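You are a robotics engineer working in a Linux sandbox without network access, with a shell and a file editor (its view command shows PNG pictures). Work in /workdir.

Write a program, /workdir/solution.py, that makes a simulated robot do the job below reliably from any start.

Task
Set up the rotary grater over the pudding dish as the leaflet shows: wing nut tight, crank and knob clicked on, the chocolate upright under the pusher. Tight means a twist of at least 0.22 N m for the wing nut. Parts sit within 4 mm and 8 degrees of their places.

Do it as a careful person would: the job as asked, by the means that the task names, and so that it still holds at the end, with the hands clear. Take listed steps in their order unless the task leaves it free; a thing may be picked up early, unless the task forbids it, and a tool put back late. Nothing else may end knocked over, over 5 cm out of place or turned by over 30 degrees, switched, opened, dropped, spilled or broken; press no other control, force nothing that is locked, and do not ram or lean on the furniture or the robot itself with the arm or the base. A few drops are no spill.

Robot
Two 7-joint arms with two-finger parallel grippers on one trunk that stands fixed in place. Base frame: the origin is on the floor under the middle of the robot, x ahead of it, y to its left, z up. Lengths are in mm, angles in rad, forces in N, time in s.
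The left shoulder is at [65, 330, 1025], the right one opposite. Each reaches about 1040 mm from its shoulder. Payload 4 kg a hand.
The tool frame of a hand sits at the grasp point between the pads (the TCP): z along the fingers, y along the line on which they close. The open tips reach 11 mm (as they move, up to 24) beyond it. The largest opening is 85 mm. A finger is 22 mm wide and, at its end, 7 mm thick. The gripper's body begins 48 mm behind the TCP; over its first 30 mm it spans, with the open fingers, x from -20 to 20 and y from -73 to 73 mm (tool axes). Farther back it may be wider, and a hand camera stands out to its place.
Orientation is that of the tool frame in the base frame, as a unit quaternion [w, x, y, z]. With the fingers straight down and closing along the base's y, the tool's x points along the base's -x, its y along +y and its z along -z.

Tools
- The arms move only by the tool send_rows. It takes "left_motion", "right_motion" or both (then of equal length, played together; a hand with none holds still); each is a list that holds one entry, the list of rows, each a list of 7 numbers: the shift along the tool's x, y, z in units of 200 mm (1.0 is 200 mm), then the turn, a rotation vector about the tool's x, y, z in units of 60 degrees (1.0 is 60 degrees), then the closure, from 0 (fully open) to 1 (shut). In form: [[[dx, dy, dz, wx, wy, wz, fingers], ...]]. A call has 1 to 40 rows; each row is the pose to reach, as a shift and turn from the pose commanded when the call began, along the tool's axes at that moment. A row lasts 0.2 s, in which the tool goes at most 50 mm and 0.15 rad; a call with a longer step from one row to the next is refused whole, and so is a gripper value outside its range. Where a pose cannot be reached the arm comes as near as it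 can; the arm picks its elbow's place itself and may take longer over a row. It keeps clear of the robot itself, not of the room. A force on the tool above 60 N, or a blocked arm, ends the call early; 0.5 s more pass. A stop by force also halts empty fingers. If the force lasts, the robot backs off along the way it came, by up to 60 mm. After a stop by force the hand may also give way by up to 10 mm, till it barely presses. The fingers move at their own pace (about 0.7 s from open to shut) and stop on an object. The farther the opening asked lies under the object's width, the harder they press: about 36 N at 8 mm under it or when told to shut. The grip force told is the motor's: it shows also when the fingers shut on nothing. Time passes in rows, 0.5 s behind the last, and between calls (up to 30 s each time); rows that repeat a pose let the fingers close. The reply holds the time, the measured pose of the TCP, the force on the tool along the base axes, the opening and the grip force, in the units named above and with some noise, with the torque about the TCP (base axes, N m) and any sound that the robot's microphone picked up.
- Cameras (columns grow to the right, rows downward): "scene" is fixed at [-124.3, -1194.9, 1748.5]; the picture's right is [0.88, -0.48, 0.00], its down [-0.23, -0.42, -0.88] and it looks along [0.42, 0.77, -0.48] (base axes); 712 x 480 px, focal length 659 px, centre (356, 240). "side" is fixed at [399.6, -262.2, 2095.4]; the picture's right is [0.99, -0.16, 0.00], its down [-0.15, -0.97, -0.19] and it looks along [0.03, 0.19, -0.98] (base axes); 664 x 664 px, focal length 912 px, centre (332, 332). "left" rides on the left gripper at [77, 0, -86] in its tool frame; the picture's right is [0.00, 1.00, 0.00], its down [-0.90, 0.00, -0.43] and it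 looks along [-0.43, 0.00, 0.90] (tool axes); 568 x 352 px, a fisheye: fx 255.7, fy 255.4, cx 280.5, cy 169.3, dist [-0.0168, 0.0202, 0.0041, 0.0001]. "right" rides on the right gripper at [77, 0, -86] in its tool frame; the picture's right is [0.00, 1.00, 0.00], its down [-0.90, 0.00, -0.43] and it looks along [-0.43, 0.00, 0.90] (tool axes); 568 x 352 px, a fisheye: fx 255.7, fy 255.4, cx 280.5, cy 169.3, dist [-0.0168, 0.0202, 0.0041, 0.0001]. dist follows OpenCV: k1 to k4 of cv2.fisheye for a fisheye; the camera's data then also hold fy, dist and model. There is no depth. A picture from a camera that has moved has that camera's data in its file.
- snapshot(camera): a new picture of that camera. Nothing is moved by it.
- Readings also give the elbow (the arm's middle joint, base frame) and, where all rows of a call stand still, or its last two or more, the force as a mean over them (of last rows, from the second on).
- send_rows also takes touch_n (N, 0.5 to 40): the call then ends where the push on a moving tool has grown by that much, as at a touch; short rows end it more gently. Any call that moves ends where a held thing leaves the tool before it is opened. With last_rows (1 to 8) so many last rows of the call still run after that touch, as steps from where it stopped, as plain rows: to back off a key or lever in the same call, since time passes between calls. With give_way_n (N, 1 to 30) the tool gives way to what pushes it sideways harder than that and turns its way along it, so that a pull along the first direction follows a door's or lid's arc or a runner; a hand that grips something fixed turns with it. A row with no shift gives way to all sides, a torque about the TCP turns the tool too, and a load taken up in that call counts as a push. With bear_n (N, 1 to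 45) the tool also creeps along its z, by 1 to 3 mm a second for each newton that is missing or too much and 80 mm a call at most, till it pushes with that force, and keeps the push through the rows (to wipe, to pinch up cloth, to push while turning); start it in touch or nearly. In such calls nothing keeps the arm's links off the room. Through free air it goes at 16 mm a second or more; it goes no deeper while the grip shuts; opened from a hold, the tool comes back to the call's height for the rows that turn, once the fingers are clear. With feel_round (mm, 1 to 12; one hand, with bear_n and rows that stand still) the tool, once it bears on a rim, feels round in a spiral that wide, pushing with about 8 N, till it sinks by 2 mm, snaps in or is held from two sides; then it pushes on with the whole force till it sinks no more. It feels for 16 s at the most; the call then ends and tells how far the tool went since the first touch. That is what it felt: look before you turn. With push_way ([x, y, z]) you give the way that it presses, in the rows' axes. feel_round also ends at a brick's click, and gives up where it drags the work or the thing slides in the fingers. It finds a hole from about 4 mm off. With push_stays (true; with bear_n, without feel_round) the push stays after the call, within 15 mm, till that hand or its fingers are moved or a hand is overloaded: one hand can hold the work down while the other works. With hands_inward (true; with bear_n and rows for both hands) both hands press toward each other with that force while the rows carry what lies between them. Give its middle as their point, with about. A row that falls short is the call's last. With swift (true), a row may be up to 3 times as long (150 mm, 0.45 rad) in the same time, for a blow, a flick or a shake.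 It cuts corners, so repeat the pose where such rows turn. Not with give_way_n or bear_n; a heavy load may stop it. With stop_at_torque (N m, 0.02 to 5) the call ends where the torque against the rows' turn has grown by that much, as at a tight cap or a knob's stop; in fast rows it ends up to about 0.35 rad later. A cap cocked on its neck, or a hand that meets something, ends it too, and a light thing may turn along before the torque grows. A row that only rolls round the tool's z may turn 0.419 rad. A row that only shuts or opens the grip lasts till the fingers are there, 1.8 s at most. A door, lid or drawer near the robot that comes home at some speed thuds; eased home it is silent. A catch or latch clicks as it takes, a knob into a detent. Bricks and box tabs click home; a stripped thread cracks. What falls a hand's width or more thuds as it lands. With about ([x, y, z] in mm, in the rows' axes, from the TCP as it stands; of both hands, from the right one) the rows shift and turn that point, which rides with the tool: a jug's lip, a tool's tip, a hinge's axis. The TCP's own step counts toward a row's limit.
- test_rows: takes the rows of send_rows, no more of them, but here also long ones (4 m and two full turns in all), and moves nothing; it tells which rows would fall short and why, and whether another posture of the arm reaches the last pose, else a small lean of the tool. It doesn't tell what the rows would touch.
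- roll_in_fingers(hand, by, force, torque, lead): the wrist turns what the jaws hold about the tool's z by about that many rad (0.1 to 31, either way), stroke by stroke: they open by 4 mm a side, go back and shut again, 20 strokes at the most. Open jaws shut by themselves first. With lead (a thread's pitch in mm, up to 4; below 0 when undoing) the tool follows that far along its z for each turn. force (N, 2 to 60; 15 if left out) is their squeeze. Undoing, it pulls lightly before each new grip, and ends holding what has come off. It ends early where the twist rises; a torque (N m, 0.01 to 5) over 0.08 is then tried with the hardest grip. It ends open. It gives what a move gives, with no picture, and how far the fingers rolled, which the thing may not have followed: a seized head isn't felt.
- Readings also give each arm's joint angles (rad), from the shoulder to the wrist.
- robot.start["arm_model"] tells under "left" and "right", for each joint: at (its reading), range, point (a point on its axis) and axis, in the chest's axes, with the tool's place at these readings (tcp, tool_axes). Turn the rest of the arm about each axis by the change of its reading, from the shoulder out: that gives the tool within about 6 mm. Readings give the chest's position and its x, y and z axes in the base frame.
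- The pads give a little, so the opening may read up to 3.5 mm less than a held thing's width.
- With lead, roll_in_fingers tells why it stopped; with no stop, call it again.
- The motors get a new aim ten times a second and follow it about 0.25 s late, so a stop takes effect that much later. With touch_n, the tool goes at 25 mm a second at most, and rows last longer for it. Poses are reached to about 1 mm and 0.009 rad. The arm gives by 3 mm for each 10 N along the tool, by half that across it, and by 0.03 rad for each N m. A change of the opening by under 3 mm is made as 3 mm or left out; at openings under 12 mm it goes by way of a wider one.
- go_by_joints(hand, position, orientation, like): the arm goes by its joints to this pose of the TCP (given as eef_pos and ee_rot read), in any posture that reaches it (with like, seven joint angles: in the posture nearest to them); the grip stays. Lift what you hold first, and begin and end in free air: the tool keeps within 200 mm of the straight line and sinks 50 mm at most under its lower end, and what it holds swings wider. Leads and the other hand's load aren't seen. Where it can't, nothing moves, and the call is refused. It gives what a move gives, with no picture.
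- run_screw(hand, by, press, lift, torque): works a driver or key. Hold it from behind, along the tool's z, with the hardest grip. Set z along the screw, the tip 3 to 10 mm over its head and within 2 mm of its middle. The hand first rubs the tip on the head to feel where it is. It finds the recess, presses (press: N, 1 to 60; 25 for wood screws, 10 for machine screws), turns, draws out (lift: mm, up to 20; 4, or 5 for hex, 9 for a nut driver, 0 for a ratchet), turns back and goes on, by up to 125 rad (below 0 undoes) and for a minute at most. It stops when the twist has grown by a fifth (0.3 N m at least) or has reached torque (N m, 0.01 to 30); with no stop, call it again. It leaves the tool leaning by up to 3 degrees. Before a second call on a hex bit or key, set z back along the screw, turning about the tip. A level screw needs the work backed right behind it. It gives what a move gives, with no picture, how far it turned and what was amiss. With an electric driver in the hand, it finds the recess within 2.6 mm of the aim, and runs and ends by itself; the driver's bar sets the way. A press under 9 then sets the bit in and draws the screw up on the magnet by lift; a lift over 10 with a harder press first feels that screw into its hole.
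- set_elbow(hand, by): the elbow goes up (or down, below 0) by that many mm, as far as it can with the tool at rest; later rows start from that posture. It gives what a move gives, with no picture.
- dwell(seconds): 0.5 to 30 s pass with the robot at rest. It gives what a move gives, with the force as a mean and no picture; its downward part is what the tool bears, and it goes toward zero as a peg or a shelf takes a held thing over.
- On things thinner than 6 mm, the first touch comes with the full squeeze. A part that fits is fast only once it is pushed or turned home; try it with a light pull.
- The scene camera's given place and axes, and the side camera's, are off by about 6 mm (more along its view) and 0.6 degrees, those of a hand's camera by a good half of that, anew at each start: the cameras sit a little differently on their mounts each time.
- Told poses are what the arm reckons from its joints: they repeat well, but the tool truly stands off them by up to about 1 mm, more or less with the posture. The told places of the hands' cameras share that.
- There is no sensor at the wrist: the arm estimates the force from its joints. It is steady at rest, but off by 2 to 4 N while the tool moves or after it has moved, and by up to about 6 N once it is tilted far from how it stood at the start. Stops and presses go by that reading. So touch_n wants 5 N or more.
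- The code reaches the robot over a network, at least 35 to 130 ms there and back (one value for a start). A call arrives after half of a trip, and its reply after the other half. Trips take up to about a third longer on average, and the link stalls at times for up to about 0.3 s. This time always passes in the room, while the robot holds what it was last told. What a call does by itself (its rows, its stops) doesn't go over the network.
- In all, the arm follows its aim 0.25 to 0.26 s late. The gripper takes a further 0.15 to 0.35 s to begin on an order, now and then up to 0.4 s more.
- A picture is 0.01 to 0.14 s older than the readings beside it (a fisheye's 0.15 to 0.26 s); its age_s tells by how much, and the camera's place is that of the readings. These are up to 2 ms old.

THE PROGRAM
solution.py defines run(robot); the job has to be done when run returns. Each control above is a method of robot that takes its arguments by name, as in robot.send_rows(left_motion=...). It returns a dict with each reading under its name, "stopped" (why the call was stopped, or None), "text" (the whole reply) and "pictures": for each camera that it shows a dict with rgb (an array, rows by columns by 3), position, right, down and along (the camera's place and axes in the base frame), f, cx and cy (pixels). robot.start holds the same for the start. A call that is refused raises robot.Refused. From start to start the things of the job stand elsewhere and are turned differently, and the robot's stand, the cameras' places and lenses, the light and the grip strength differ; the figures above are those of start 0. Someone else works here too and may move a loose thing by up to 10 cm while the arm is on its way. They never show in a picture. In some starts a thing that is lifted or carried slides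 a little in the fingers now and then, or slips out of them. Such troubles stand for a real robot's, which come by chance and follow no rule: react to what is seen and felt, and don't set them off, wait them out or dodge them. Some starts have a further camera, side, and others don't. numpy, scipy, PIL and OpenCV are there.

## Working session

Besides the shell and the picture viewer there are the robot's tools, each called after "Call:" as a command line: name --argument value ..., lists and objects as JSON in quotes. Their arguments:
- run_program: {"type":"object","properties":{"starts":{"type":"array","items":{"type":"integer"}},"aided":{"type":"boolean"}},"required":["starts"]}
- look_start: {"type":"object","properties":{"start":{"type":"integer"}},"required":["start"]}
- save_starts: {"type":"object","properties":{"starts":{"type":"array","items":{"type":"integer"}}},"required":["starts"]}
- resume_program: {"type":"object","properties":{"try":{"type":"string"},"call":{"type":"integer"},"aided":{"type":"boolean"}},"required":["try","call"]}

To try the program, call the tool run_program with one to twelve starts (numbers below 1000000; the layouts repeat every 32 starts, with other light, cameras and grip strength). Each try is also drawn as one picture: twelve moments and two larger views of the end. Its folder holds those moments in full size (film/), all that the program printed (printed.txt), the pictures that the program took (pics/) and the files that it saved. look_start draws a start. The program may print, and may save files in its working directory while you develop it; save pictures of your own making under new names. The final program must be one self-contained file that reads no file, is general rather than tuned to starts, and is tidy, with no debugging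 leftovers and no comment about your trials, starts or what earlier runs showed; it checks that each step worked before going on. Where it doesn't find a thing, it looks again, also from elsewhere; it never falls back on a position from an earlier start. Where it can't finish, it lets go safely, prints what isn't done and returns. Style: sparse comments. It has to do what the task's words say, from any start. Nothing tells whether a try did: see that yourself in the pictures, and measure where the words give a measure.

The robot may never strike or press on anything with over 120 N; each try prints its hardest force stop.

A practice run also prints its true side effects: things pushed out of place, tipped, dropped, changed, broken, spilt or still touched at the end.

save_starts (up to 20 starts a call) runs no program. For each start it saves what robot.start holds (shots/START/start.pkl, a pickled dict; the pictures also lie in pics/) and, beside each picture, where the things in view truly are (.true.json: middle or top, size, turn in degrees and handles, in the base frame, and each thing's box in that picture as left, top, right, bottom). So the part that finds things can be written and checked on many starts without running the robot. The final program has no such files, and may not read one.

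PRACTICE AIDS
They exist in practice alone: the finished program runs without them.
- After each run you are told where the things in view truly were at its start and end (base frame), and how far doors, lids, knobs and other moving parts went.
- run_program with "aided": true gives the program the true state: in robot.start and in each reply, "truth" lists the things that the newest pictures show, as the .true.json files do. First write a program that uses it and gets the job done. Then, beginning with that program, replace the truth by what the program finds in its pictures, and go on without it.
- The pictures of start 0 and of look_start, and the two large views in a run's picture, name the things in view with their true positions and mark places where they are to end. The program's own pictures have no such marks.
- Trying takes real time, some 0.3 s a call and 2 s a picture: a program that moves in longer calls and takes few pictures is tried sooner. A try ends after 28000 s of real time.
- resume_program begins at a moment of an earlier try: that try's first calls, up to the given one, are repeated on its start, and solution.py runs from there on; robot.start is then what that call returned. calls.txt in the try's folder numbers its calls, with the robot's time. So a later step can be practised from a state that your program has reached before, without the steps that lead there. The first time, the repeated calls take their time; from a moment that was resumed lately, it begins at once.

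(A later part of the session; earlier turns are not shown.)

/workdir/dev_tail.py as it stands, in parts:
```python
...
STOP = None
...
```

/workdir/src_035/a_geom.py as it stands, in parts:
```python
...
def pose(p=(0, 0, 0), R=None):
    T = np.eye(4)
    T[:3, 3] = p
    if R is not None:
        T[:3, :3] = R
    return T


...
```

Call:
run_program --starts '[24,25,27,30,31,32,35,37,43,52,60,61]' --aided true

```text
start 24: the program ran to its end; ended at 1553 s after 825 calls; force stops 0; side effects: none; picture: runs/036_start24/film.png
truly, at the start (base frame, mm): grater base middle [549.0, 68.0, 927.0], turned -90.0 degrees; grater housing middle [512.0, 248.0, 965.0], turned -83.0 degrees; thick washer middle [437.0, 171.0, 904.0], turned 41.0 degrees; pudding dish middle [695.0, 262.0, 918.0], turned 21.0 degrees; grater drum middle [719.0, 146.0, 929.0], turned -101.0 degrees; grater hopper middle [719.0, -72.0, 920.0], turned 1.0 degrees; chocolate chunk middle [612.0, -165.0, 915.0], turned -15.0 degrees; grater pusher middle [674.0, 37.0, 928.0], turned 38.0 degrees; wing nut middle [608.0, -105.0, 909.0], turned 0.0 degrees; grater crank middle [494.0, -71.0, 915.0], turned -18.0 degrees; crank knob middle [600.0, 198.0, 912.0], turned -73.0 degrees; small burner cap middle [619.0, -352.0, 931.0], turned -90.0 degrees; front left knob middle [493.0, -424.0, 921.0], turned to 0.0 degrees (shut 0.0, open 160.0); small burner crown middle [619.0, -352.0, 923.0], turned -90.0 degrees; pan support middle [619.0, -352.0, 931.0], turned -90.0 degrees; oven mode dial middle [385.0, -329.0, 808.0], turned to 0.0 degrees (shut 0.0, open 270.0)
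truly, at the end (base frame, mm): grater base middle [546.0, 68.0, 927.0], turned -91.0 degrees; grater housing middle [540.0, 35.0, 983.0], turned -91.0 degrees; thick washer middle [504.0, 38.0, 929.0], turned -27.0 degrees; pudding dish middle [562.0, 105.0, 927.0], turned -128.0 degrees; grater drum middle [562.0, 36.0, 1007.0], turned -146.0 degrees; grater hopper middle [562.0, 37.0, 1057.0], turned 89.0 degrees; chocolate chunk middle [564.0, 35.0, 1045.0], turned -1.0 degrees; grater pusher middle [674.0, 37.0, 928.0], turned 38.0 degrees; wing nut middle [503.0, 39.0, 942.0], turned -61.0 degrees; grater crank middle [561.0, -11.0, 983.0], turned -134.0 degrees; crank knob middle [561.0, -23.0, 956.0], turned 179.0 degrees; drum rest middle [719.0, 149.0, 906.0], turned -92.0 degrees; top left drawer unit drawer middle [628.0, 58.0, 780.0], slid to 0.0 (shut 0.0, open 470.0); grater leaflet middle [866.0, 68.0, 1033.0], turned -90.0 degrees; oven mode dial middle [385.0, -329.0, 808.0], turned to 0.0 degrees (shut 0.0, open 270.0); front left knob middle [493.0, -424.0, 921.0], turned to 0.0 degrees (shut 0.0, open 160.0)
truly, parts that move: front left knob turns from 0 (shut) to 160 (open) degrees: 0 at the start, 0 to 0 on the way, 0 at the end; oven mode dial turns from 0 (shut) to 270 (open) degrees: 0 at the start, 0 to 0 on the way, 0 at the end; back left knob turns from 0 (shut) to 160 (open) degrees: 0 at the start, 0 to 0 on the way, 0 at the end; fridge door turns from 0 (shut) to 112 (open) degrees: 0 at the start, 0 to 0 on the way, 0 at the end; top left drawer unit drawer slides from 0 (shut) to 470 (open) mm: 0 at the start, 0 to 0 on the way, 0 at the end; second left drawer unit drawer slides from 0 (shut) to 470 (open) mm: 0 at the start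, 0 to 0 on the way, 0 at the end
trying again: the wing nut doesn't get tight
CAP
summary turns5.83 set_down:knob
calls 825 real 2700 loose {'pusher'}

start 25: the program ran to its end; ended at 1425 s after 716 calls; force stops 0; side effects: none; picture: runs/036_start25/film.png
truly, at the start (base frame, mm): grater base middle [560.0, 69.0, 927.0], turned -92.0 degrees; grater housing middle [568.0, 261.0, 965.0], turned 98.0 degrees; thick washer middle [440.0, 172.0, 904.0], turned 46.0 degrees; pudding dish middle [692.0, 246.0, 918.0], turned -93.0 degrees; grater drum middle [695.0, 110.0, 929.0], turned -110.0 degrees; grater hopper middle [444.0, -24.0, 920.0], turned 12.0 degrees; chocolate chunk middle [593.0, -107.0, 915.0], turned -36.0 degrees; grater pusher middle [528.0, -103.0, 928.0], turned -104.0 degrees; wing nut middle [425.0, 223.0, 909.0], turned -128.0 degrees; grater crank middle [672.0, -124.0, 915.0], turned -22.0 degrees; crank knob middle [451.0, 82.0, 912.0], turned 1.0 degrees
truly, at the end (base frame, mm): grater base middle [556.0, 62.0, 927.0], turned -92.0 degrees; grater housing middle [548.0, 30.0, 983.0], turned -92.0 degrees; thick washer middle [513.0, 33.0, 929.0], turned -24.0 degrees; pudding dish middle [573.0, 99.0, 927.0], turned 154.0 degrees; grater drum middle [570.0, 31.0, 1007.0], turned 179.0 degrees; grater hopper middle [571.0, 32.0, 1057.0], turned 89.0 degrees; chocolate chunk middle [573.0, 32.0, 1044.0], turned -1.0 degrees; grater pusher middle [573.0, 31.0, 1088.0], turned -91.0 degrees; wing nut middle [513.0, 34.0, 942.0], turned 137.0 degrees; grater crank middle [569.0, -17.0, 984.0], turned -19.0 degrees; crank knob middle [569.0, -29.0, 956.0], turned 178.0 degrees; fridge door middle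 [361.0, 631.0, 1262.0], turned to 0.0 degrees (shut 0.0, open 112.0); oven mode dial middle [385.0, -329.0, 808.0], turned to 0.0 degrees (shut 0.0, open 270.0); front left knob middle [493.0, -424.0, 921.0], turned to 0.0 degrees (shut 0.0, open 160.0); back left knob middle [493.0, -477.0, 921.0], turned to 0.0 degrees (shut 0.0, open 160.0)
truly, parts that move: oven mode dial turns from 0 (shut) to 270 (open) degrees: 0 at the start, 0 to 0 on the way, 0 at the end; front left knob turns from 0 (shut) to 160 (open) degrees: 0 at the start, 0 to 0 on the way, 0 at the end; back left knob turns from 0 (shut) to 160 (open) degrees: 0 at the start, 0 to 0 on the way, 0 at the end; top left drawer unit drawer slides from 0 (shut) to 470 (open) mm: 0 at the start, 0 to 0 on the way, 0 at the end; fridge door turns from 0 (shut) to 112 (open) degrees: 0 at the start, 0 to 0 on the way, 0 at the end; second left drawer unit drawer slides from 0 (shut) to 470 (open) mm: 0 at the start, 0 to 0 on the way, 0 at the end
trying again: the fingers have missed the knob
trying again: the knob doesn't go in
the grater is set up
summary turns5.48 find_missing set_down:pusher set_down:hopper set_down:knob choc0.0
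calls 716 real 2621 loose set()

start 27: the program ran to its end; ended at 1437 s after 760 calls; force stops 0; side effects: gr nut is still touched; picture: runs/036_start27/film.png
truly, at the start (base frame, mm): grater base middle [549.0, 18.0, 927.0], turned -90.0 degrees; grater housing middle [486.0, 220.0, 965.0], turned 110.0 degrees; thick washer middle [422.0, 51.0, 904.0], turned 99.0 degrees; pudding dish middle [646.0, 215.0, 918.0], turned 154.0 degrees; grater drum middle [705.0, 92.0, 929.0], turned -82.0 degrees; grater hopper middle [670.0, -47.0, 920.0], turned -153.0 degrees; chocolate chunk middle [475.0, -136.0, 915.0], turned -172.0 degrees; grater pusher middle [446.0, -21.0, 928.0], turned 166.0 degrees; wing nut middle [494.0, 141.0, 909.0], turned 6.0 degrees; grater crank middle [643.0, -216.0, 915.0], turned -163.0 degrees; crank knob middle [580.0, -113.0, 912.0], turned 121.0 degrees; fridge door middle [361.0, 581.0, 1262.0], turned to 0.0 degrees (shut 0.0, open 112.0)
truly, at the end (base frame, mm): grater base middle [546.0, 17.0, 927.0], turned -91.0 degrees; grater housing middle [540.0, -15.0, 983.0], turned -91.0 degrees; thick washer middle [505.0, -13.0, 929.0], turned 0.0 degrees; pudding dish middle [646.0, 215.0, 918.0], turned 154.0 degrees; grater drum middle [705.0, 92.0, 929.0], turned -82.0 degrees; grater hopper middle [670.0, -47.0, 920.0], turned -153.0 degrees; chocolate chunk middle [475.0, -136.0, 915.0], turned -172.0 degrees; grater pusher middle [446.0, -21.0, 928.0], turned 166.0 degrees; wing nut middle [504.0, -12.0, 942.0], turned -68.0 degrees; grater crank middle [643.0, -216.0, 915.0], turned -163.0 degrees; crank knob middle [580.0, -113.0, 912.0], turned 121.0 degrees; top left drawer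 unit drawer middle [628.0, 8.0, 780.0], slid to 0.0 (shut 0.0, open 470.0); drum rest middle [704.0, 94.0, 906.0], turned -74.0 degrees; second left drawer unit drawer middle [628.0, 8.0, 636.0], slid to 0.0 (shut 0.0, open 470.0); grater leaflet middle [861.0, 20.0, 1033.0], turned -91.0 degrees; small burner cap middle [619.0, -402.0, 931.0], turned -90.0 degrees
truly, parts that move: fridge door turns from 0 (shut) to 112 (open) degrees: 0 at the start, 0 to 0 on the way, 0 at the end; oven mode dial turns from 0 (shut) to 270 (open) degrees: 0 at the start, 0 to 0 on the way, 0 at the end; front left knob turns from 0 (shut) to 160 (open) degrees: 0 at the start, 0 to 0 on the way, 0 at the end; top left drawer unit drawer slides from 0 (shut) to 470 (open) mm: 0 at the start, 0 to 0 on the way, 0 at the end; back left knob turns from 0 (shut) to 160 (open) degrees: 0 at the start, 0 to 0 on the way, 0 at the end; second left drawer unit drawer slides from 0 (shut) to 470 (open) mm: 0 at the start, 0 to 0 on the way, 0 at the end
trying again: the wing nut doesn't get tight
trying again: the wing nut doesn't get tight
CAP
summary 
calls 750 real 2701 loose {'hopper', 'knob', 'chocolate', 'drum', 'pusher', 'crank', 'dish'}

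start 30: the program ran to its end; ended at 1381 s after 718 calls; force stops 0; side effects: none; picture: runs/036_start30/film.png
truly, at the start (base frame, mm): grater base middle [498.0, 86.0, 927.0], turned -91.0 degrees; grater housing middle [536.0, 287.0, 965.0], turned -95.0 degrees; thick washer middle [401.0, 234.0, 904.0], turned 134.0 degrees; pudding dish middle [637.0, 300.0, 918.0], turned 101.0 degrees; grater drum middle [656.0, 202.0, 929.0], turned -97.0 degrees; grater hopper middle [647.0, 57.0, 920.0], turned 120.0 degrees; chocolate chunk middle [673.0, -47.0, 915.0], turned -8.0 degrees; grater pusher middle [450.0, -64.0, 928.0], turned 101.0 degrees; wing nut middle [381.0, 59.0, 909.0], turned -81.0 degrees; grater crank middle [610.0, -76.0, 915.0], turned 93.0 degrees; crank knob middle [433.0, 336.0, 912.0], turned 142.0 degrees; small burner cap middle [569.0, -302.0, 931.0], turned -90.0 degrees; drum rest middle [656.0, 205.0, 906.0], turned -89.0 degrees; small burner crown middle [569.0, -302.0, 923.0], turned -90.0 degrees; pan support middle [569.0, -302.0, 931.0], turned -90.0 degrees; front left knob middle [443.0, -374.0, 921.0], turned to 0.0 degrees (shut 0.0, open 160.0)
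truly, at the end (base frame, mm): grater base middle [495.0, 86.0, 927.0], turned -92.0 degrees; grater housing middle [487.0, 55.0, 983.0], turned -92.0 degrees; thick washer middle [453.0, 58.0, 929.0], turned 82.0 degrees; pudding dish middle [512.0, 123.0, 927.0], turned -120.0 degrees; grater drum middle [509.0, 55.0, 1007.0], turned 178.0 degrees; grater hopper middle [510.0, 57.0, 1057.0], turned 87.0 degrees; chocolate chunk middle [511.0, 56.0, 1044.0], turned -2.0 degrees; grater pusher middle [511.0, 56.0, 1087.0], turned 87.0 degrees; wing nut middle [452.0, 58.0, 942.0], turned -83.0 degrees; grater crank middle [508.0, 8.0, 984.0], turned -4.0 degrees; crank knob middle [509.0, -4.0, 956.0], turned 178.0 degrees; front left knob middle [443.0, -374.0, 921.0], turned to 0.0 degrees (shut 0.0, open 160.0); oven mode dial middle [335.0, -279.0, 808.0], turned to 0.0 degrees (shut 0.0, open 270.0); back left knob middle [443.0, -427.0, 921.0], turned to 0.0 degrees (shut 0.0, open 160.0); fridge door middle [311.0, 681.0, 1262.0], turned to 0.0 degrees (shut 0.0, open 112.0)
truly, parts that move: front left knob turns from 0 (shut) to 160 (open) degrees: 0 at the start, 0 to 0 on the way, 0 at the end; oven mode dial turns from 0 (shut) to 270 (open) degrees: 0 at the start, 0 to 0 on the way, 0 at the end; back left knob turns from 0 (shut) to 160 (open) degrees: 0 at the start, 0 to 0 on the way, 0 at the end; fridge door turns from 0 (shut) to 112 (open) degrees: 0 at the start, 0 to 0 on the way, 0 at the end; top left drawer unit drawer slides from 0 (shut) to 470 (open) mm: 0 at the start, 0 to 0 on the way, 0 at the end; second left drawer unit drawer slides from 0 (shut) to 470 (open) mm: 0 at the start, 0 to 0 on the way, 0 at the end
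trying again: the knob doesn't go in
the grater is set up
summary turns5.79 set_down:knob choc0.8
calls 718 real 2682 loose set()

start 31: the program ran to its end; ended at 1481 s after 752 calls; force stops 0; side effects: gr drum is still touched; picture: runs/036_start31/film.png
truly, at the start (base frame, mm): grater base middle [536.0, 108.0, 927.0], turned 85.0 degrees; grater housing middle [475.0, 254.0, 965.0], turned -86.0 degrees; thick washer middle [506.0, -97.0, 904.0], turned -149.0 degrees; pudding dish middle [644.0, 250.0, 918.0], turned 86.0 degrees; grater drum middle [658.0, 107.0, 929.0], turned -91.0 degrees; grater hopper middle [461.0, -42.0, 920.0], turned -86.0 degrees; chocolate chunk middle [424.0, 103.0, 915.0], turned 71.0 degrees; grater pusher middle [664.0, -7.0, 928.0], turned 158.0 degrees; wing nut middle [559.0, -45.0, 909.0], turned 6.0 degrees; grater crank middle [590.0, -132.0, 915.0], turned 75.0 degrees; crank knob middle [417.0, -108.0, 912.0], turned 164.0 degrees; front left knob middle [443.0, -424.0, 921.0], turned to 0.0 degrees (shut 0.0, open 160.0); small burner cap middle [569.0, -352.0, 931.0], turned -90.0 degrees; small burner crown middle [569.0, -352.0, 923.0], turned -90.0 degrees; pan support middle [569.0, -352.0, 931.0], turned -90.0 degrees; oven mode dial middle [335.0, -329.0, 808.0], turned to 0.0 degrees (shut 0.0, open 270.0)
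truly, at the end (base frame, mm): grater base middle [516.0, 99.0, 927.0], turned -91.0 degrees; grater housing middle [509.0, 66.0, 983.0], turned -90.0 degrees; thick washer middle [474.0, 69.0, 929.0], turned 36.0 degrees; pudding dish middle [533.0, 136.0, 927.0], turned -26.0 degrees; grater drum middle [534.0, 155.0, 1089.0], turned 11.0 degrees; grater hopper middle [461.0, -42.0, 920.0], turned -86.0 degrees; chocolate chunk middle [399.0, 17.0, 915.0], turned 90.0 degrees; grater pusher middle [664.0, -7.0, 928.0], turned 158.0 degrees; wing nut middle [474.0, 70.0, 942.0], turned -59.0 degrees; grater crank middle [590.0, -132.0, 915.0], turned 75.0 degrees; crank knob middle [417.0, -108.0, 912.0], turned 164.0 degrees; drum rest middle [658.0, 110.0, 906.0], turned -84.0 degrees; grater leaflet middle [809.0, 55.0, 1033.0], turned -89.0 degrees; top left drawer unit drawer middle [578.0, 58.0, 780.0], slid to 0.0 (shut 0.0, open 470.0); oven mode dial middle [335.0, -329.0, 808.0], turned to 0.0 degrees (shut 0.0, open 270.0); front left knob middle [443.0, -424.0, 921.0], turned to 0.0 degrees (shut 0.0, open 160.0)
truly, parts that move: front left knob turns from 0 (shut) to 160 (open) degrees: 0 at the start, 0 to 0 on the way, 0 at the end; oven mode dial turns from 0 (shut) to 270 (open) degrees: 0 at the start, 0 to 0 on the way, 0 at the end; back left knob turns from 0 (shut) to 160 (open) degrees: 0 at the start, 0 to 0 on the way, 0 at the end; top left drawer unit drawer slides from 0 (shut) to 470 (open) mm: 0 at the start, 0 to 0 on the way, 0 at the end; fridge door turns from 0 (shut) to 112 (open) degrees: 0 at the start, 0 to 0 on the way, 0 at the end; second left drawer unit drawer slides from 0 (shut) to 470 (open) mm: 0 at the start,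 0 to 0 on the way, 0 at the end
trying again: the wing nut doesn't get tight
CAP
summary turn_base set_down:drum turn_base set_down:chocolate turn_base turns5.69
calls 752 real 2701 loose {'drum', 'crank', 'knob', 'chocolate', 'hopper', 'pusher'}

start 32: the program ran to its end; ended at 1098 s after 566 calls; force stops 0; side effects: none; picture: runs/036_start32/film.png
truly, at the start (base frame, mm): grater base middle [499.0, -32.0, 927.0], turned -90.0 degrees; grater housing middle [428.0, 128.0, 965.0], turned -53.0 degrees; thick washer middle [652.0, -74.0, 904.0], turned -180.0 degrees; pudding dish middle [564.0, 151.0, 918.0], turned -103.0 degrees; grater drum middle [612.0, 45.0, 929.0], turned -87.0 degrees; grater hopper middle [489.0, -254.0, 920.0], turned -102.0 degrees; chocolate chunk middle [403.0, -68.0, 915.0], turned -31.0 degrees; grater pusher middle [517.0, -161.0, 928.0], turned -103.0 degrees; wing nut middle [419.0, -202.0, 909.0], turned -116.0 degrees; grater crank middle [600.0, -114.0, 915.0], turned -72.0 degrees; crank knob middle [579.0, -226.0, 912.0], turned -137.0 degrees; drum rest middle [612.0, 48.0, 906.0], turned -79.0 degrees; small burner cap middle [569.0, -452.0, 931.0], turned -90.0 degrees; front left knob middle [443.0, -524.0, 921.0], turned to 0.0 degrees (shut 0.0, open 160.0); small burner crown middle [569.0, -452.0, 923.0], turned -90.0 degrees; pan support middle [569.0, -452.0, 931.0], turned -90.0 degrees
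truly, at the end (base frame, mm): grater base middle [499.0, -33.0, 927.0], turned -90.0 degrees; grater housing middle [492.0, -65.0, 983.0], turned -90.0 degrees; thick washer middle [457.0, -63.0, 929.0], turned 122.0 degrees; pudding dish middle [514.0, 4.0, 927.0], turned 43.0 degrees; grater drum middle [514.0, -64.0, 1007.0], turned -1.0 degrees; grater hopper middle [514.0, -63.0, 1057.0], turned -90.0 degrees; chocolate chunk middle [514.0, -62.0, 1045.0], turned 0.0 degrees; grater pusher middle [513.0, -63.0, 1088.0], turned -90.0 degrees; wing nut middle [456.0, -63.0, 942.0], turned 145.0 degrees; grater crank middle [516.0, -111.0, 984.0], turned -5.0 degrees; crank knob middle [517.0, -123.0, 956.0], turned 179.0 degrees; fridge door middle [311.0, 531.0, 1262.0], turned to 0.0 degrees (shut 0.0, open 112.0); oven mode dial middle [335.0, -429.0, 808.0], turned to 0.0 degrees (shut 0.0, open 270.0); front left knob middle [443.0, -524.0, 921.0], turned to 0.0 degrees (shut 0.0, open 160.0)
truly, parts that move: front left knob turns from 0 (shut) to 160 (open) degrees: 0 at the start, 0 to 0 on the way, 0 at the end; top left drawer unit drawer slides from 0 (shut) to 470 (open) mm: 0 at the start, 0 to 0 on the way, 0 at the end; oven mode dial turns from 0 (shut) to 270 (open) degrees: 0 at the start, 0 to 0 on the way, 0 at the end; fridge door turns from 0 (shut) to 112 (open) degrees: 0 at the start, 0 to 0 on the way, 0 at the end; second left drawer unit drawer slides from 0 (shut) to 470 (open) mm: 0 at the start, 0 to 0 on the way, 0 at the end; back left knob turns from 0 (shut) to 160 (open) degrees: 0 at the start, 0 to 0 on the way, 0 at the end
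the grater is set up
summary turns5.53 set_down:pusher set_down:crank choc-2.0
calls 566 real 2368 loose set()

start 35: the program ran to its end; ended at 1135 s after 565 calls; force stops 0; side effects: none; picture: runs/036_start35/film.png
truly, at the start (base frame, mm): grater base middle [511.0, 71.0, 927.0], turned -95.0 degrees; grater housing middle [558.0, 249.0, 965.0], turned 77.0 degrees; thick washer middle [494.0, -75.0, 904.0], turned -10.0 degrees; pudding dish middle [696.0, 243.0, 918.0], turned -88.0 degrees; grater drum middle [704.0, 144.0, 929.0], turned -98.0 degrees; grater hopper middle [637.0, -33.0, 920.0], turned 56.0 degrees; chocolate chunk middle [448.0, -97.0, 915.0], turned 61.0 degrees; grater pusher middle [723.0, -151.0, 928.0], turned -176.0 degrees; wing nut middle [524.0, -130.0, 909.0], turned 62.0 degrees; grater crank middle [596.0, -131.0, 915.0], turned -107.0 degrees; crank knob middle [619.0, 75.0, 912.0], turned 142.0 degrees; small burner cap middle [619.0, -352.0, 931.0], turned -90.0 degrees; small burner crown middle [619.0, -352.0, 923.0], turned -90.0 degrees; pan support middle [619.0, -352.0, 931.0], turned -90.0 degrees; front left knob middle [493.0, -424.0, 921.0], turned to 0.0 degrees (shut 0.0, open 160.0); oven mode dial middle [385.0, -329.0, 808.0], turned to 0.0 degrees (shut 0.0, open 270.0)
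truly, at the end (base frame, mm): grater base middle [510.0, 71.0, 927.0], turned -95.0 degrees; grater housing middle [500.0, 39.0, 983.0], turned -96.0 degrees; thick washer middle [466.0, 45.0, 929.0], turned -103.0 degrees; pudding dish middle [529.0, 108.0, 927.0], turned 95.0 degrees; grater drum middle [522.0, 39.0, 1007.0], turned -6.0 degrees; grater hopper middle [522.0, 40.0, 1057.0], turned 85.0 degrees; chocolate chunk middle [522.0, 41.0, 1045.0], turned 86.0 degrees; grater pusher middle [520.0, 40.0, 1088.0], turned -95.0 degrees; wing nut middle [465.0, 45.0, 942.0], turned -42.0 degrees; grater crank middle [518.0, -8.0, 984.0], turned -22.0 degrees; crank knob middle [517.0, -21.0, 956.0], turned -5.0 degrees; fridge door middle [361.0, 631.0, 1262.0], turned to 0.0 degrees (shut 0.0, open 112.0); oven mode dial middle [385.0, -329.0, 808.0], turned to 0.0 degrees (shut 0.0, open 270.0); front left knob middle [493.0, -424.0, 921.0], turned to 0.0 degrees (shut 0.0, open 160.0); back left knob middle [493.0, -477.0, 921.0], turned to 0.0 degrees (shut 0.0, open 160.0)
truly, parts that move: front left knob turns from 0 (shut) to 160 (open) degrees: 0 at the start, 0 to 0 on the way, 0 at the end; oven mode dial turns from 0 (shut) to 270 (open) degrees: 0 at the start, 0 to 0 on the way, 0 at the end; back left knob turns from 0 (shut) to 160 (open) degrees: 0 at the start, 0 to 0 on the way, 0 at the end; fridge door turns from 0 (shut) to 112 (open) degrees: 0 at the start, 0 to 0 on the way, 0 at the end; top left drawer unit drawer slides from 0 (shut) to 470 (open) mm: 0 at the start, 0 to 0 on the way, 0 at the end; second left drawer unit drawer slides from 0 (shut) to 470 (open) mm: 0 at the start, 0 to 0 on the way, 0 at the end
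trying again: the crank has slipped out of the fingers
trying again: the fingers have missed the knob
the grater is set up
summary turns5.34 find_missing set_down:knob find_missing set_down:knob choc-0.5
calls 565 real 2289 loose set()

start 37: the program ran to its end; ended at 958 s after 511 calls; force stops 0; side effects: none; picture: runs/036_start37/film.png
truly, at the start (base frame, mm): grater base middle [477.0, 141.0, 927.0], turned -84.0 degrees; grater housing middle [545.0, 316.0, 965.0], turned -114.0 degrees; thick washer middle [656.0, 98.0, 904.0], turned 78.0 degrees; pudding dish middle [661.0, 295.0, 918.0], turned 4.0 degrees; grater drum middle [652.0, 182.0, 929.0], turned -88.0 degrees; grater hopper middle [574.0, -26.0, 920.0], turned -158.0 degrees; chocolate chunk middle [658.0, 26.0, 915.0], turned 112.0 degrees; grater pusher middle [393.0, -7.0, 928.0], turned 49.0 degrees; wing nut middle [453.0, -21.0, 909.0], turned -32.0 degrees; grater crank middle [649.0, -112.0, 915.0], turned 151.0 degrees; crank knob middle [527.0, -106.0, 912.0], turned -94.0 degrees; drum rest middle [652.0, 185.0, 906.0], turned -80.0 degrees; small burner cap middle [569.0, -302.0, 931.0], turned -90.0 degrees; small burner crown middle [569.0, -302.0, 923.0], turned -90.0 degrees; pan support middle [569.0, -302.0, 931.0], turned -90.0 degrees; front left knob middle [443.0, -374.0, 921.0], turned to 0.0 degrees (shut 0.0, open 160.0)
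truly, at the end (base frame, mm): grater base middle [476.0, 141.0, 927.0], turned -85.0 degrees; grater housing middle [472.0, 108.0, 983.0], turned -85.0 degrees; thick washer middle [437.0, 107.0, 929.0], turned 5.0 degrees; pudding dish middle [488.0, 179.0, 927.0], turned -107.0 degrees; grater drum middle [494.0, 112.0, 1007.0], turned 5.0 degrees; grater hopper middle [493.0, 112.0, 1057.0], turned -85.0 degrees; chocolate chunk middle [492.0, 113.0, 1044.0], turned 95.0 degrees; grater pusher middle [492.0, 113.0, 1087.0], turned 95.0 degrees; wing nut middle [436.0, 107.0, 942.0], turned -84.0 degrees; grater crank middle [498.0, 65.0, 984.0], turned -169.0 degrees; crank knob middle [499.0, 52.0, 956.0], turned -175.0 degrees; front left knob middle [443.0, -374.0, 921.0], turned to 0.0 degrees (shut 0.0, open 160.0); oven mode dial middle [335.0, -279.0, 808.0], turned to 0.0 degrees (shut 0.0, open 270.0); back left knob middle [443.0, -427.0, 921.0], turned to 0.0 degrees (shut 0.0, open 160.0); fridge door middle [311.0, 681.0, 1262.0], turned to 0.0 degrees (shut 0.0, open 112.0)
truly, parts that move: front left knob turns from 0 (shut) to 160 (open) degrees: 0 at the start, 0 to 0 on the way, 0 at the end; oven mode dial turns from 0 (shut) to 270 (open) degrees: 0 at the start, 0 to 0 on the way, 0 at the end; back left knob turns from 0 (shut) to 160 (open) degrees: 0 at the start, 0 to 0 on the way, 0 at the end; top left drawer unit drawer slides from 0 (shut) to 470 (open) mm: 0 at the start, 0 to 0 on the way, 0 at the end; fridge door turns from 0 (shut) to 112 (open) degrees: 0 at the start, 0 to 0 on the way, 0 at the end; second left drawer unit drawer slides from 0 (shut) to 470 (open) mm: 0 at the start, 0 to 0 on the way, 0 at the end
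the grater is set up
summary turns5.36 choc-1.5
calls 511 real 1981 loose set()

start 43: the program ran to its end; ended at 1047 s after 507 calls; force stops 0; side effects: none; picture: runs/036_start43/film.png
truly, at the start (base frame, mm): grater base middle [487.0, 20.0, 927.0], turned -89.0 degrees; grater housing middle [392.0, 191.0, 965.0], turned -164.0 degrees; thick washer middle [674.0, 123.0, 904.0], turned -155.0 degrees; pudding dish middle [662.0, 211.0, 918.0], turned -166.0 degrees; grater drum middle [658.0, 40.0, 929.0], turned -64.0 degrees; grater hopper middle [461.0, -177.0, 920.0], turned -97.0 degrees; chocolate chunk middle [559.0, -149.0, 915.0], turned 116.0 degrees; grater pusher middle [642.0, -129.0, 928.0], turned 104.0 degrees; wing nut middle [406.0, -153.0, 909.0], turned 86.0 degrees; grater crank middle [601.0, -199.0, 915.0], turned -178.0 degrees; crank knob middle [585.0, -73.0, 912.0], turned 90.0 degrees; drum rest middle [656.0, 42.0, 906.0], turned -56.0 degrees; small burner cap middle [569.0, -402.0, 931.0], turned -90.0 degrees; small burner crown middle [569.0, -402.0, 923.0], turned -90.0 degrees; pan support middle [569.0, -402.0, 931.0], turned -90.0 degrees; front left knob middle [443.0, -474.0, 921.0], turned to 0.0 degrees (shut 0.0, open 160.0)
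truly, at the end (base frame, mm): grater base middle [485.0, 19.0, 927.0], turned -89.0 degrees; grater housing middle [479.0, -13.0, 983.0], turned -89.0 degrees; thick washer middle [444.0, -11.0, 929.0], turned 168.0 degrees; pudding dish middle [500.0, 57.0, 927.0], turned 63.0 degrees; grater drum middle [501.0, -11.0, 1007.0], turned 1.0 degrees; grater hopper middle [501.0, -10.0, 1057.0], turned -89.0 degrees; chocolate chunk middle [501.0, -9.0, 1045.0], turned 91.0 degrees; grater pusher middle [502.0, -8.0, 1088.0], turned 91.0 degrees; wing nut middle [443.0, -11.0, 942.0], turned 58.0 degrees; grater crank middle [502.0, -58.0, 984.0], turned -94.0 degrees; crank knob middle [502.0, -71.0, 956.0], turned 4.0 degrees; fridge door middle [311.0, 581.0, 1262.0], turned to 0.0 degrees (shut 0.0, open 112.0); oven mode dial middle [335.0, -379.0, 808.0], turned to 0.0 degrees (shut 0.0, open 270.0); front left knob middle [443.0, -474.0, 921.0], turned to 0.0 degrees (shut 0.0, open 160.0); back left knob middle [443.0, -527.0, 921.0], turned to 0.0 degrees (shut 0.0, open 160.0)
truly, parts that move: front left knob turns from 0 (shut) to 160 (open) degrees: 0 at the start, 0 to 0 on the way, 0 at the end; oven mode dial turns from 0 (shut) to 270 (open) degrees: 0 at the start, 0 to 0 on the way, 0 at the end; back left knob turns from 0 (shut) to 160 (open) degrees: 0 at the start, 0 to 0 on the way, 0 at the end; top left drawer unit drawer slides from 0 (shut) to 470 (open) mm: 0 at the start, 0 to 0 on the way, 0 at the end; fridge door turns from 0 (shut) to 112 (open) degrees: 0 at the start, 0 to 0 on the way, 0 at the end; second left drawer unit drawer slides from 0 (shut) to 470 (open) mm: 0 at the start, 0 to 0 on the way, 0 at the end
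the grater is set up
summary turns5.73 choc0.0
calls 507 real 2190 loose set()

start 52: the program ran to its end; ended at 1401 s after 734 calls; force stops 0; side effects: gr nut is still touched; picture: runs/036_start52/film.png
truly, at the start (base frame, mm): grater base middle [551.0, 105.0, 927.0], turned -87.0 degrees; grater housing middle [553.0, 275.0, 965.0], turned -134.0 degrees; thick washer middle [440.0, 150.0, 904.0], turned 81.0 degrees; pudding dish middle [680.0, 308.0, 918.0], turned -95.0 degrees; grater drum middle [695.0, 199.0, 929.0], turned -85.0 degrees; grater hopper middle [482.0, -53.0, 920.0], turned -129.0 degrees; chocolate chunk middle [608.0, -128.0, 915.0], turned -54.0 degrees; grater pusher middle [702.0, -54.0, 928.0], turned 73.0 degrees; wing nut middle [580.0, -31.0, 909.0], turned -134.0 degrees; grater crank middle [671.0, 27.0, 915.0], turned 123.0 degrees; crank knob middle [447.0, 63.0, 912.0], turned -17.0 degrees; drum rest middle [694.0, 202.0, 906.0], turned -77.0 degrees; front left knob middle [493.0, -374.0, 921.0], turned to 0.0 degrees (shut 0.0, open 160.0); oven mode dial middle [385.0, -279.0, 808.0], turned to 0.0 degrees (shut 0.0, open 270.0); small burner cap middle [619.0, -302.0, 931.0], turned -90.0 degrees; small burner crown middle [619.0, -302.0, 923.0], turned -90.0 degrees
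truly, at the end (base frame, mm): grater base middle [548.0, 105.0, 927.0], turned -89.0 degrees; grater housing middle [542.0, 72.0, 983.0], turned -89.0 degrees; thick washer middle [506.0, 74.0, 929.0], turned 50.0 degrees; pudding dish middle [680.0, 308.0, 918.0], turned -95.0 degrees; grater drum middle [695.0, 199.0, 929.0], turned -85.0 degrees; grater hopper middle [482.0, -53.0, 920.0], turned -129.0 degrees; chocolate chunk middle [608.0, -128.0, 915.0], turned -54.0 degrees; grater pusher middle [702.0, -54.0, 928.0], turned 73.0 degrees; wing nut middle [506.0, 74.0, 942.0], turned 137.0 degrees; grater crank middle [671.0, 27.0, 915.0], turned 123.0 degrees; crank knob middle [447.0, 63.0, 912.0], turned -17.0 degrees; top left drawer unit drawer middle [628.0, 108.0, 780.0], slid to 0.0 (shut 0.0, open 470.0); drum rest middle [694.0, 202.0, 906.0], turned -77.0 degrees; second left drawer unit drawer middle [628.0, 108.0, 636.0], slid to 0.0 (shut 0.0, open 470.0); grater leaflet middle [857.0, 133.0, 1033.0], turned -89.0 degrees; small burner cap middle [619.0, -302.0, 931.0], turned -90.0 degrees
truly, parts that move: front left knob turns from 0 (shut) to 160 (open) degrees: 0 at the start, 0 to 0 on the way, 0 at the end; oven mode dial turns from 0 (shut) to 270 (open) degrees: 0 at the start, 0 to 0 on the way, 0 at the end; back left knob turns from 0 (shut) to 160 (open) degrees: 0 at the start, 0 to 0 on the way, 0 at the end; top left drawer unit drawer slides from 0 (shut) to 470 (open) mm: 0 at the start, 0 to 0 on the way, 0 at the end; fridge door turns from 0 (shut) to 112 (open) degrees: 0 at the start, 0 to 0 on the way, 0 at the end; second left drawer unit drawer slides from 0 (shut) to 470 (open) mm: 0 at the start, 0 to 0 on the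 way, 0 at the end
trying again: the wing nut doesn't get tight
trying again: the wing nut doesn't get tight
CAP
summary 
calls 734 real 2702 loose {'crank', 'hopper', 'drum', 'chocolate', 'dish', 'pusher', 'knob'}

start 60: the program ran to its end; ended at 1356 s after 730 calls; force stops 0; side effects: none; picture: runs/036_start60/film.png
truly, at the start (base frame, mm): grater base middle [561.0, 77.0, 927.0], turned -86.0 degrees; grater housing middle [496.0, 238.0, 965.0], turned 115.0 degrees; thick washer middle [704.0, -37.0, 904.0], turned 29.0 degrees; pudding dish middle [663.0, 259.0, 918.0], turned 172.0 degrees; grater drum middle [697.0, 154.0, 929.0], turned -106.0 degrees; grater hopper middle [579.0, -90.0, 920.0], turned 74.0 degrees; chocolate chunk middle [595.0, -167.0, 915.0], turned -31.0 degrees; grater pusher middle [672.0, 41.0, 928.0], turned -100.0 degrees; wing nut middle [591.0, 244.0, 909.0], turned -177.0 degrees; grater crank middle [465.0, -119.0, 915.0], turned -156.0 degrees; crank knob middle [449.0, 3.0, 912.0], turned 102.0 degrees; front left knob middle [493.0, -424.0, 921.0], turned to 0.0 degrees (shut 0.0, open 160.0); oven mode dial middle [385.0, -329.0, 808.0], turned to 0.0 degrees (shut 0.0, open 270.0); small burner cap middle [619.0, -352.0, 931.0], turned -90.0 degrees; small burner crown middle [619.0, -352.0, 923.0], turned -90.0 degrees; pan support middle [619.0, -352.0, 931.0], turned -90.0 degrees
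truly, at the end (base frame, mm): grater base middle [563.0, 75.0, 927.0], turned -88.0 degrees; grater housing middle [558.0, 43.0, 983.0], turned -88.0 degrees; thick washer middle [523.0, 43.0, 929.0], turned -135.0 degrees; pudding dish middle [577.0, 113.0, 927.0], turned 10.0 degrees; grater drum middle [580.0, 45.0, 1007.0], turned 2.0 degrees; grater hopper middle [580.0, 47.0, 1057.0], turned 92.0 degrees; chocolate chunk middle [579.0, 49.0, 1045.0], turned 3.0 degrees; grater pusher middle [582.0, 47.0, 1088.0], turned -88.0 degrees; wing nut middle [522.0, 44.0, 942.0], turned 102.0 degrees; grater crank middle [582.0, -2.0, 983.0], turned -2.0 degrees; crank knob middle [583.0, -14.0, 956.0], turned -178.0 degrees; fridge door middle [361.0, 631.0, 1262.0], turned to 0.0 degrees (shut 0.0, open 112.0); oven mode dial middle [385.0, -329.0, 808.0], turned to 0.0 degrees (shut 0.0, open 270.0); front left knob middle [493.0, -424.0, 921.0], turned to 0.0 degrees (shut 0.0, open 160.0); back left knob middle [493.0, -477.0, 921.0], turned to 0.0 degrees (shut 0.0, open 160.0)
truly, parts that move: front left knob turns from 0 (shut) to 160 (open) degrees: 0 at the start, 0 to 0 on the way, 0 at the end; oven mode dial turns from 0 (shut) to 270 (open) degrees: 0 at the start, 0 to 0 on the way, 0 at the end; back left knob turns from 0 (shut) to 160 (open) degrees: 0 at the start, 0 to 0 on the way, 0 at the end; top left drawer unit drawer slides from 0 (shut) to 470 (open) mm: 0 at the start, 0 to 0 on the way, 0 at the end; fridge door turns from 0 (shut) to 112 (open) degrees: 0 at the start, 0 to 0 on the way, 0 at the end; second left drawer unit drawer slides from 0 (shut) to 470 (open) mm: 0 at the start, 0 to 0 on the way, 0 at the end
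trying again: the crank has slipped out of the fingers
trying again: the hopper has slipped out of the fingers
the grater is set up
summary set_down:pusher turns5.59 find_missing set_down:crank set_down:hopper find_missing set_down:hopper choc-1.8
calls 730 real 2511 loose set()

start 61: the program ran to its end; ended at 1355 s after 726 calls; force stops 0; side effects: none; picture: runs/036_start61/film.png
truly, at the start (base frame, mm): grater base middle [476.0, -101.0, 927.0], turned -75.0 degrees; grater housing middle [400.0, 78.0, 965.0], turned -15.0 degrees; thick washer middle [519.0, 104.0, 904.0], turned 51.0 degrees; pudding dish middle [629.0, 111.0, 918.0], turned -87.0 degrees; grater drum middle [624.0, -38.0, 929.0], turned -127.0 degrees; grater hopper middle [618.0, -276.0, 920.0], turned 116.0 degrees; chocolate chunk middle [529.0, 42.0, 915.0], turned 142.0 degrees; grater pusher middle [695.0, -328.0, 928.0], turned 38.0 degrees; wing nut middle [478.0, -266.0, 909.0], turned -42.0 degrees; grater crank middle [555.0, -323.0, 915.0], turned 99.0 degrees; crank knob middle [610.0, -131.0, 912.0], turned -61.0 degrees; drum rest middle [625.0, -35.0, 906.0], turned -119.0 degrees; fridge door middle [311.0, 481.0, 1262.0], turned to 0.0 degrees (shut 0.0, open 112.0); top left drawer unit drawer middle [578.0, -92.0, 780.0], slid to 0.0 (shut 0.0, open 470.0)
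truly, at the end (base frame, mm): grater base middle [475.0, -101.0, 927.0], turned -75.0 degrees; grater housing middle [478.0, -134.0, 983.0], turned -75.0 degrees; thick washer middle [442.0, -141.0, 929.0], turned -135.0 degrees; pudding dish middle [481.0, -60.0, 927.0], turned 163.0 degrees; grater drum middle [499.0, -127.0, 1007.0], turned 14.0 degrees; grater hopper middle [498.0, -126.0, 1057.0], turned 105.0 degrees; chocolate chunk middle [498.0, -126.0, 1045.0], turned 105.0 degrees; grater pusher middle [497.0, -126.0, 1088.0], turned 105.0 degrees; wing nut middle [443.0, -141.0, 942.0], turned -45.0 degrees; grater crank middle [512.0, -172.0, 984.0], turned 8.0 degrees; crank knob middle [517.0, -184.0, 956.0], turned 17.0 degrees; fridge door middle [311.0, 481.0, 1262.0], turned to 0.0 degrees (shut 0.0, open 112.0); oven mode dial middle [335.0, -479.0, 808.0], turned to 0.0 degrees (shut 0.0, open 270.0)
truly, parts that move: fridge door turns from 0 (shut) to 112 (open) degrees: 0 at the start, 0 to 0 on the way, 0 at the end; top left drawer unit drawer slides from 0 (shut) to 470 (open) mm: 0 at the start, 0 to 0 on the way, 0 at the end; oven mode dial turns from 0 (shut) to 270 (open) degrees: 0 at the start, 0 to 0 on the way, 0 at the end; front left knob turns from 0 (shut) to 160 (open) degrees: 0 at the start, 0 to 0 on the way, 0 at the end; second left drawer unit drawer slides from 0 (shut) to 470 (open) mm: 0 at the start, 0 to 0 on the way, 0 at the end; back left knob turns from 0 (shut) to 160 (open) degrees: 0 at the start, 0 to 0 on the way, 0 at the end
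trying again: the wing nut doesn't get tight
the grater is set up
summary turns5.70 choc-0.8
calls 726 real 2514 loose set()
```

```bash
cd /workdir && cat > v/tt.sh <<'EOF'
#!/bin/bash
# tt.sh RUN START MINSCREWED N
f=/workdir/runs/$(printf %03d $1)_start$2/trace.txt
grep -E " sw |strain" $f | awk -v m=${3:-1700} '{for(i=1;i<=NF;i++) if($i=="sw" && $(i+2)>=m) on=1} on' | head -${4:-80} | sed -E 's/^\[([0-9]+) [0-9]+s\] +/\1 /; s/\. send . \[[^]]*\] //; s/ +/ /g; s/\[ /[/g; s/\{.stop_at_torque.: 0.9\}/D/; s/; the commanded pose.*//; s/\(right hand\)|\(left hand\)//; s/stopped in row/STOP/; s/nut \[\(([-0-9.]+), [0-9.]+\)\]/n\1/' | cut -c1-130
EOF
chmod +x v/tt.sh; v/tt.sh 36 27 1750 110
```

```text
211 F [0.5 -0.5 -3.3] Mz -0.16 sw 59 1777 n141.0 op 46.0 
212 F [-2.1 3.2 -3.6] Mz -0.25 sw 58 1777 n141.0 op 34.0 
213 F [-1.4 -4.2 -0.4] Mz -0.21 sw -59 1777 n23.0 op 33.6 D 
214 F [1.3 0.3 0.5] Mz -0.17 sw -59 1777 n23.0 op 46.5 
214 strain 0.01 idle -0.18
215 F [0.9 1.3 -2.1] Mz -0.19 sw 20 1890 n23.0 op 46.5 
216 F [-0.2 2.2 -3.1] Mz -0.22 sw 20 1890 n23.0 op 16.1 
217 F [1.7 0.8 -2.4] Mz -0.13 sw 8 1890 n11.0 op 16.1 D 
218 F [0.9 2. -2.8] Mz -0.38 sw -3 1890 n5.0 op 16.1 D 
219 F [-2.4 -0.7 -1.9] Mz -0.49 sw -14 1890 n5.0 op 15.2 D 
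220 F [1.2 -3.4 0.4] Mz -0.14 sw -24 1890 n-4.0 op 15.2 D 
221 F [0.3 -3.8 0.1] Mz -0.36 sw -36 1890 n-15.0 op 15.2 D 
222 F [-1.6 -5.6 0.3] Mz 0.1 sw -47 1890 n-26.0 op 15.2 D 
223 F [-2. -4.7 -0.7] Mz -0.06 sw -58 1890 n-36.0 op 15.2 D 
224 F [1. -1.1 -0.3] Mz -0.34 sw -57 1890 n-36.0 op 46.0 
224 strain 0.33 idle -0.34
225 F [-2.2 0.9 -3.6] Mz -0.21 sw 58 1956 n-36.0 op 46.0 
226 F [-2.2 1.6 -3.1] Mz 0.05 sw 58 1956 n-36.0 op 34.0 
227 F [-1.3 5.5 -2.1] Mz -0.08 sw 46 1956 n-36.0 op 33.6 D 
228 F [4. 5.1 -2.9] Mz -0.03 sw 34 1956 n-36.0 op 33.1 D 
229 F [1.1 0.4 -2.5] Mz -0.07 sw 33 1956 n-36.0 op 46.5 
229 strain 0.02 idle -0.07
230 F [-0.9 0.2 -3.5] Mz 0.03 sw 58 1976 n-36.0 op 46.5 
231 F [-2.3 0.8 -1.5] Mz 0.25 sw 58 1976 n-36.0 op 34.0 
232 F [0.3 5.2 -2.2] Mz 0.05 sw 46 1976 n-36.0 op 33.6 D 
233 F [2.6 3.1 -2.4] Mz -0.12 sw 34 1976 n-36.0 op 33.1 D 
234 F [0.6 -0.6 -2.7] Mz -0.1 sw 34 1976 n-36.0 op 46.5 
234 strain -0.04 idle -0.09
235 F [0.1 0.7 -3.2] Mz -0.21 sw 58 1996 n-36.0 op 46.5 
236 F [-1.9 0.5 -3.5] Mz -0.13 sw 58 1996 n-36.0 op 34.0 
237 F [0.4 5.2 -2.9] Mz -0.07 sw 47 1996 n-36.0 op 33.6 D 
238 F [1.5 5.1 -2.9] Mz -0.39 sw 34 1996 n-36.0 op 33.1 D 
239 F [-0.1 2.1 -3.4] Mz -0.45 sw 34 1996 n-36.0 op 46.5 
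239 strain 0.04 idle -0.47
240 F [-1.1 2.8 -3.2] Mz -0.2 sw 58 1996 n-36.0 op 46.5 
241 F [-1.5 0.1 -2.7] Mz 0.09 sw 58 1996 n-36.0 op 34.0 
242 F [1.1 3.3 -3.3] Mz 0.08 sw 46 1996 n-36.0 op 33.6 D 
243 F [2.3 5.5 -3. ] Mz -0.07 sw 34 1996 n-36.0 op 33.1 D 
244 F [0.9 0.4 -2.5] Mz -0.05 sw 34 1996 n-36.0 op 46.5 
244 strain -0.06 idle -0.05
245 F [-0.8 -0.1 -4.4] Mz -0.01 sw 58 1996 n-36.0 op 46.5 
246 F [-1.2 1.4 -3.2] Mz 0.08 sw 58 1996 n-36.0 op 34.0 
247 F [0.3 5.4 -3.2] Mz -0.2 sw 47 1996 n-37.0 op 34.0 D 
248 F [1.3 4.5 -2.8] Mz -0.25 sw 34 1996 n-37.0 op 33.1 D 
249 F [0.2 0. -1.6] Mz -0.19 sw 34 1996 n-37.0 op 46.5 
249 strain -0.09 idle -0.19
250 F [0.4 -0.5 -4.8] Mz 0.16 sw 57 1996 n-37.0 op 46.5 
251 F [-4.5 -0.9 -3.6] Mz -0.01 sw 58 1996 n-37.0 op 34.0 
252 F [1.5 2.8 -3. ] Mz 0.23 sw 47 1996 n-37.0 op 34.0 D 
253 F [2.4 5.1 -3.2] Mz -0.25 sw 34 1996 n-37.0 op 33.1 D 
254 F [0.5 0.6 -2.6] Mz -0.14 sw 34 1996 n-37.0 op 46.7 
254 strain -0.14 idle -0.14
255 F [0.8 0.5 -2.9] Mz 0.07 sw 58 1996 n-37.0 op 46.7 
256 F [-4.3 0.5 -0.6] Mz -0.04 sw 58 1996 n-37.0 op 34.0 
257 F [-0.8 2. -4.2] Mz 0.16 sw 47 1996 n-37.0 op 34.0 D 
258 F [3.1 4. -2.6] Mz -0.07 sw 34 1996 n-37.0 op 33.1 D 
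259 F [1.2 2. -1.7] Mz -0.28 sw 34 1996 n-37.0 op 46.5 
259 strain 0.2 idle -0.29
260 F [-0.5 -0.5 -2.9] Mz -0.26 sw 58 1996 n-37.0 op 46.5 
261 F [-2.3 1.1 -1.3] Mz -0.18 sw 59 1996 n-37.0 op 34.0 
262 F [0.7 4.2 -2.2] Mz 0.13 sw 46 1996 n-37.0 op 34.0 D 
263 F [2.1 4.7 -0.7] Mz -0.13 sw 34 1996 n-37.0 op 33.1 D 
264 F [-0.9 0.2 -0.3] Mz -0.23 sw 34 1996 n-37.0 op 45.5 
264 strain 0.07 idle -0.24
265 F [-2.2 1.5 -4.9] Mz -0.38 sw 58 1996 n-37.0 op 45.5 
266 F [-1.6 1.6 -4.2] Mz -0.02 sw 59 1996 n-37.0 op 34.0 
267 F [0.8 5.1 -2. ] Mz 0.12 sw 46 1996 n-37.0 op 34.0 D 
268 F [1.3 4.9 -3.1] Mz -0.23 sw 34 1996 n-37.0 op 33.1 D 
269 F [0.1 0.8 -3.3] Mz -0.16 sw 34 1996 n-37.0 op 45.5 
269 strain -0.1 idle -0.17
270 F [-0.1 1.7 -4.4] Mz -0.1 sw 58 1996 n-37.0 op 45.5 
271 F [-2.5 0.9 -3.2] Mz 0.15 sw 59 1996 n-37.0 op 34.0 
272 F [1.2 4.8 -3.3] Mz 0.13 sw 46 1996 n-38.0 op 34.0 D 
273 F [-1. 5.9 -2.4] Mz -0.04 sw 34 1996 n-38.0 op 33.1 D 
274 F [0.6 1.1 -1.6] Mz -0.09 sw 34 1996 n-38.0 op 45.5 
274 strain 0.0 idle -0.1
275 F [-1.3 0.2 -4. ] Mz -0.18 sw 57 1996 n-38.0 op 45.5 
276 F [-1.4 3.8 -3.3] Mz -0.07 sw 58 1996 n-38.0 op 34.0 
277 F [0.4 4.9 -2.1] Mz 0.13 sw 46 1996 n-38.0 op 34.0 D 
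278 F [-0.5 4.4 -1.9] Mz -0.21 sw 34 1996 n-38.0 op 33.1 D 
279 F [-1.2 0.2 -0.8] Mz -0.15 sw 34 1996 n-38.0 op 45.5 
279 strain -0.09 idle -0.16
280 F [0. -0.3 -2.7] Mz -0.02 sw 58 1997 n-38.0 op 45.5 
281 F [-1.1 0.1 -1.6] Mz 0.19 sw 58 1997 n-38.0 op 34.0 
282 F [-0.3 3.3 -2.4] Mz 0.12 sw 46 1997 n-38.0 op 34.0 D 
283 F [-0.6 3.8 -0.7] Mz -0.08 sw 33 1997 n-38.0 op 33.1 D 
284 F [2.1 2.1 -2.5] Mz -0.22 sw 33 1997 n-38.0 op 45.5 
284 strain 0.11 idle -0.23
285 F [-1.3 -0.2 -3.3] Mz -0.28 sw 58 1997 n-38.0 op 45.5 
286 F [-1.6 1.5 -2.2] Mz 0.08 sw 58 1997 n-38.0 op 34.0 
287 F [1.5 5. -3.2] Mz 0.03 sw 46 1997 n-38.0 op 34.0 D 
288 F [0. 5. -3.8] Mz -0.05 sw 34 1997 n-38.0 op 33.6 D 
289 F [0.4 1.2 -2.3] Mz -0.14 sw 34 1997 n-38.0 op 46.0 
289 strain 0.06 idle -0.15
290 F [1.1 1.7 -3.7] Mz -0.11 sw 58 1997 n-38.0 op 46.0 
291 F [-0.9 1.1 -1.6] Mz 0.16 sw 59 1997 n-38.0 op 34.0 
292 F [2. 5.4 -2.6] Mz 0.2 sw 46 1997 n-39.0 op 34.0 D 
293 F [2.1 4. -1.6] Mz 0.06 sw 34 1997 n-39.0 op 33.6 D 
294 F [1.4 0.5 -1.5] Mz -0.02 sw 34 1997 n-39.0 op 46.0 
294 strain 0.05 idle -0.02
295 F [-1.4 1.2 -3.1] Mz -0.37 sw 58 1997 n-39.0 op 46.0 
296 F [-3.4 0.1 -3.7] Mz -0.15 sw 58 1997 n-39.0 op 34.0 
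297 F [-1.9 3.5 -3.8] Mz 0.29 sw 46 1997 n-39.0 op 34.0 D 
298 F [0.9 4.3 -2.8] Mz -0.14 sw 34 1997 n-39.0 op 33.6 D 
299 F [-0.6 -1.4 -2.8] Mz -0.11 sw 33 1997 n-39.0 op 46.0 
299 strain -0.07 idle -0.1
300 F [-0.6 -0.5 -1.7] Mz -0.06 sw 58 1997 n-39.0 op 46.0 
301 F [-3.9 -0.3 -3. ] Mz 0.0 sw 59 1997 n-39.0 op 34.0 
302 F [-3.7 4.4 -2.6] Mz 0.13 sw 46 1997 n-39.0 op 34.0 D 
303 F [1.5 4.5 -1.7] Mz 0.0 sw 34 1997 n-39.0 op 33.6 D 
```

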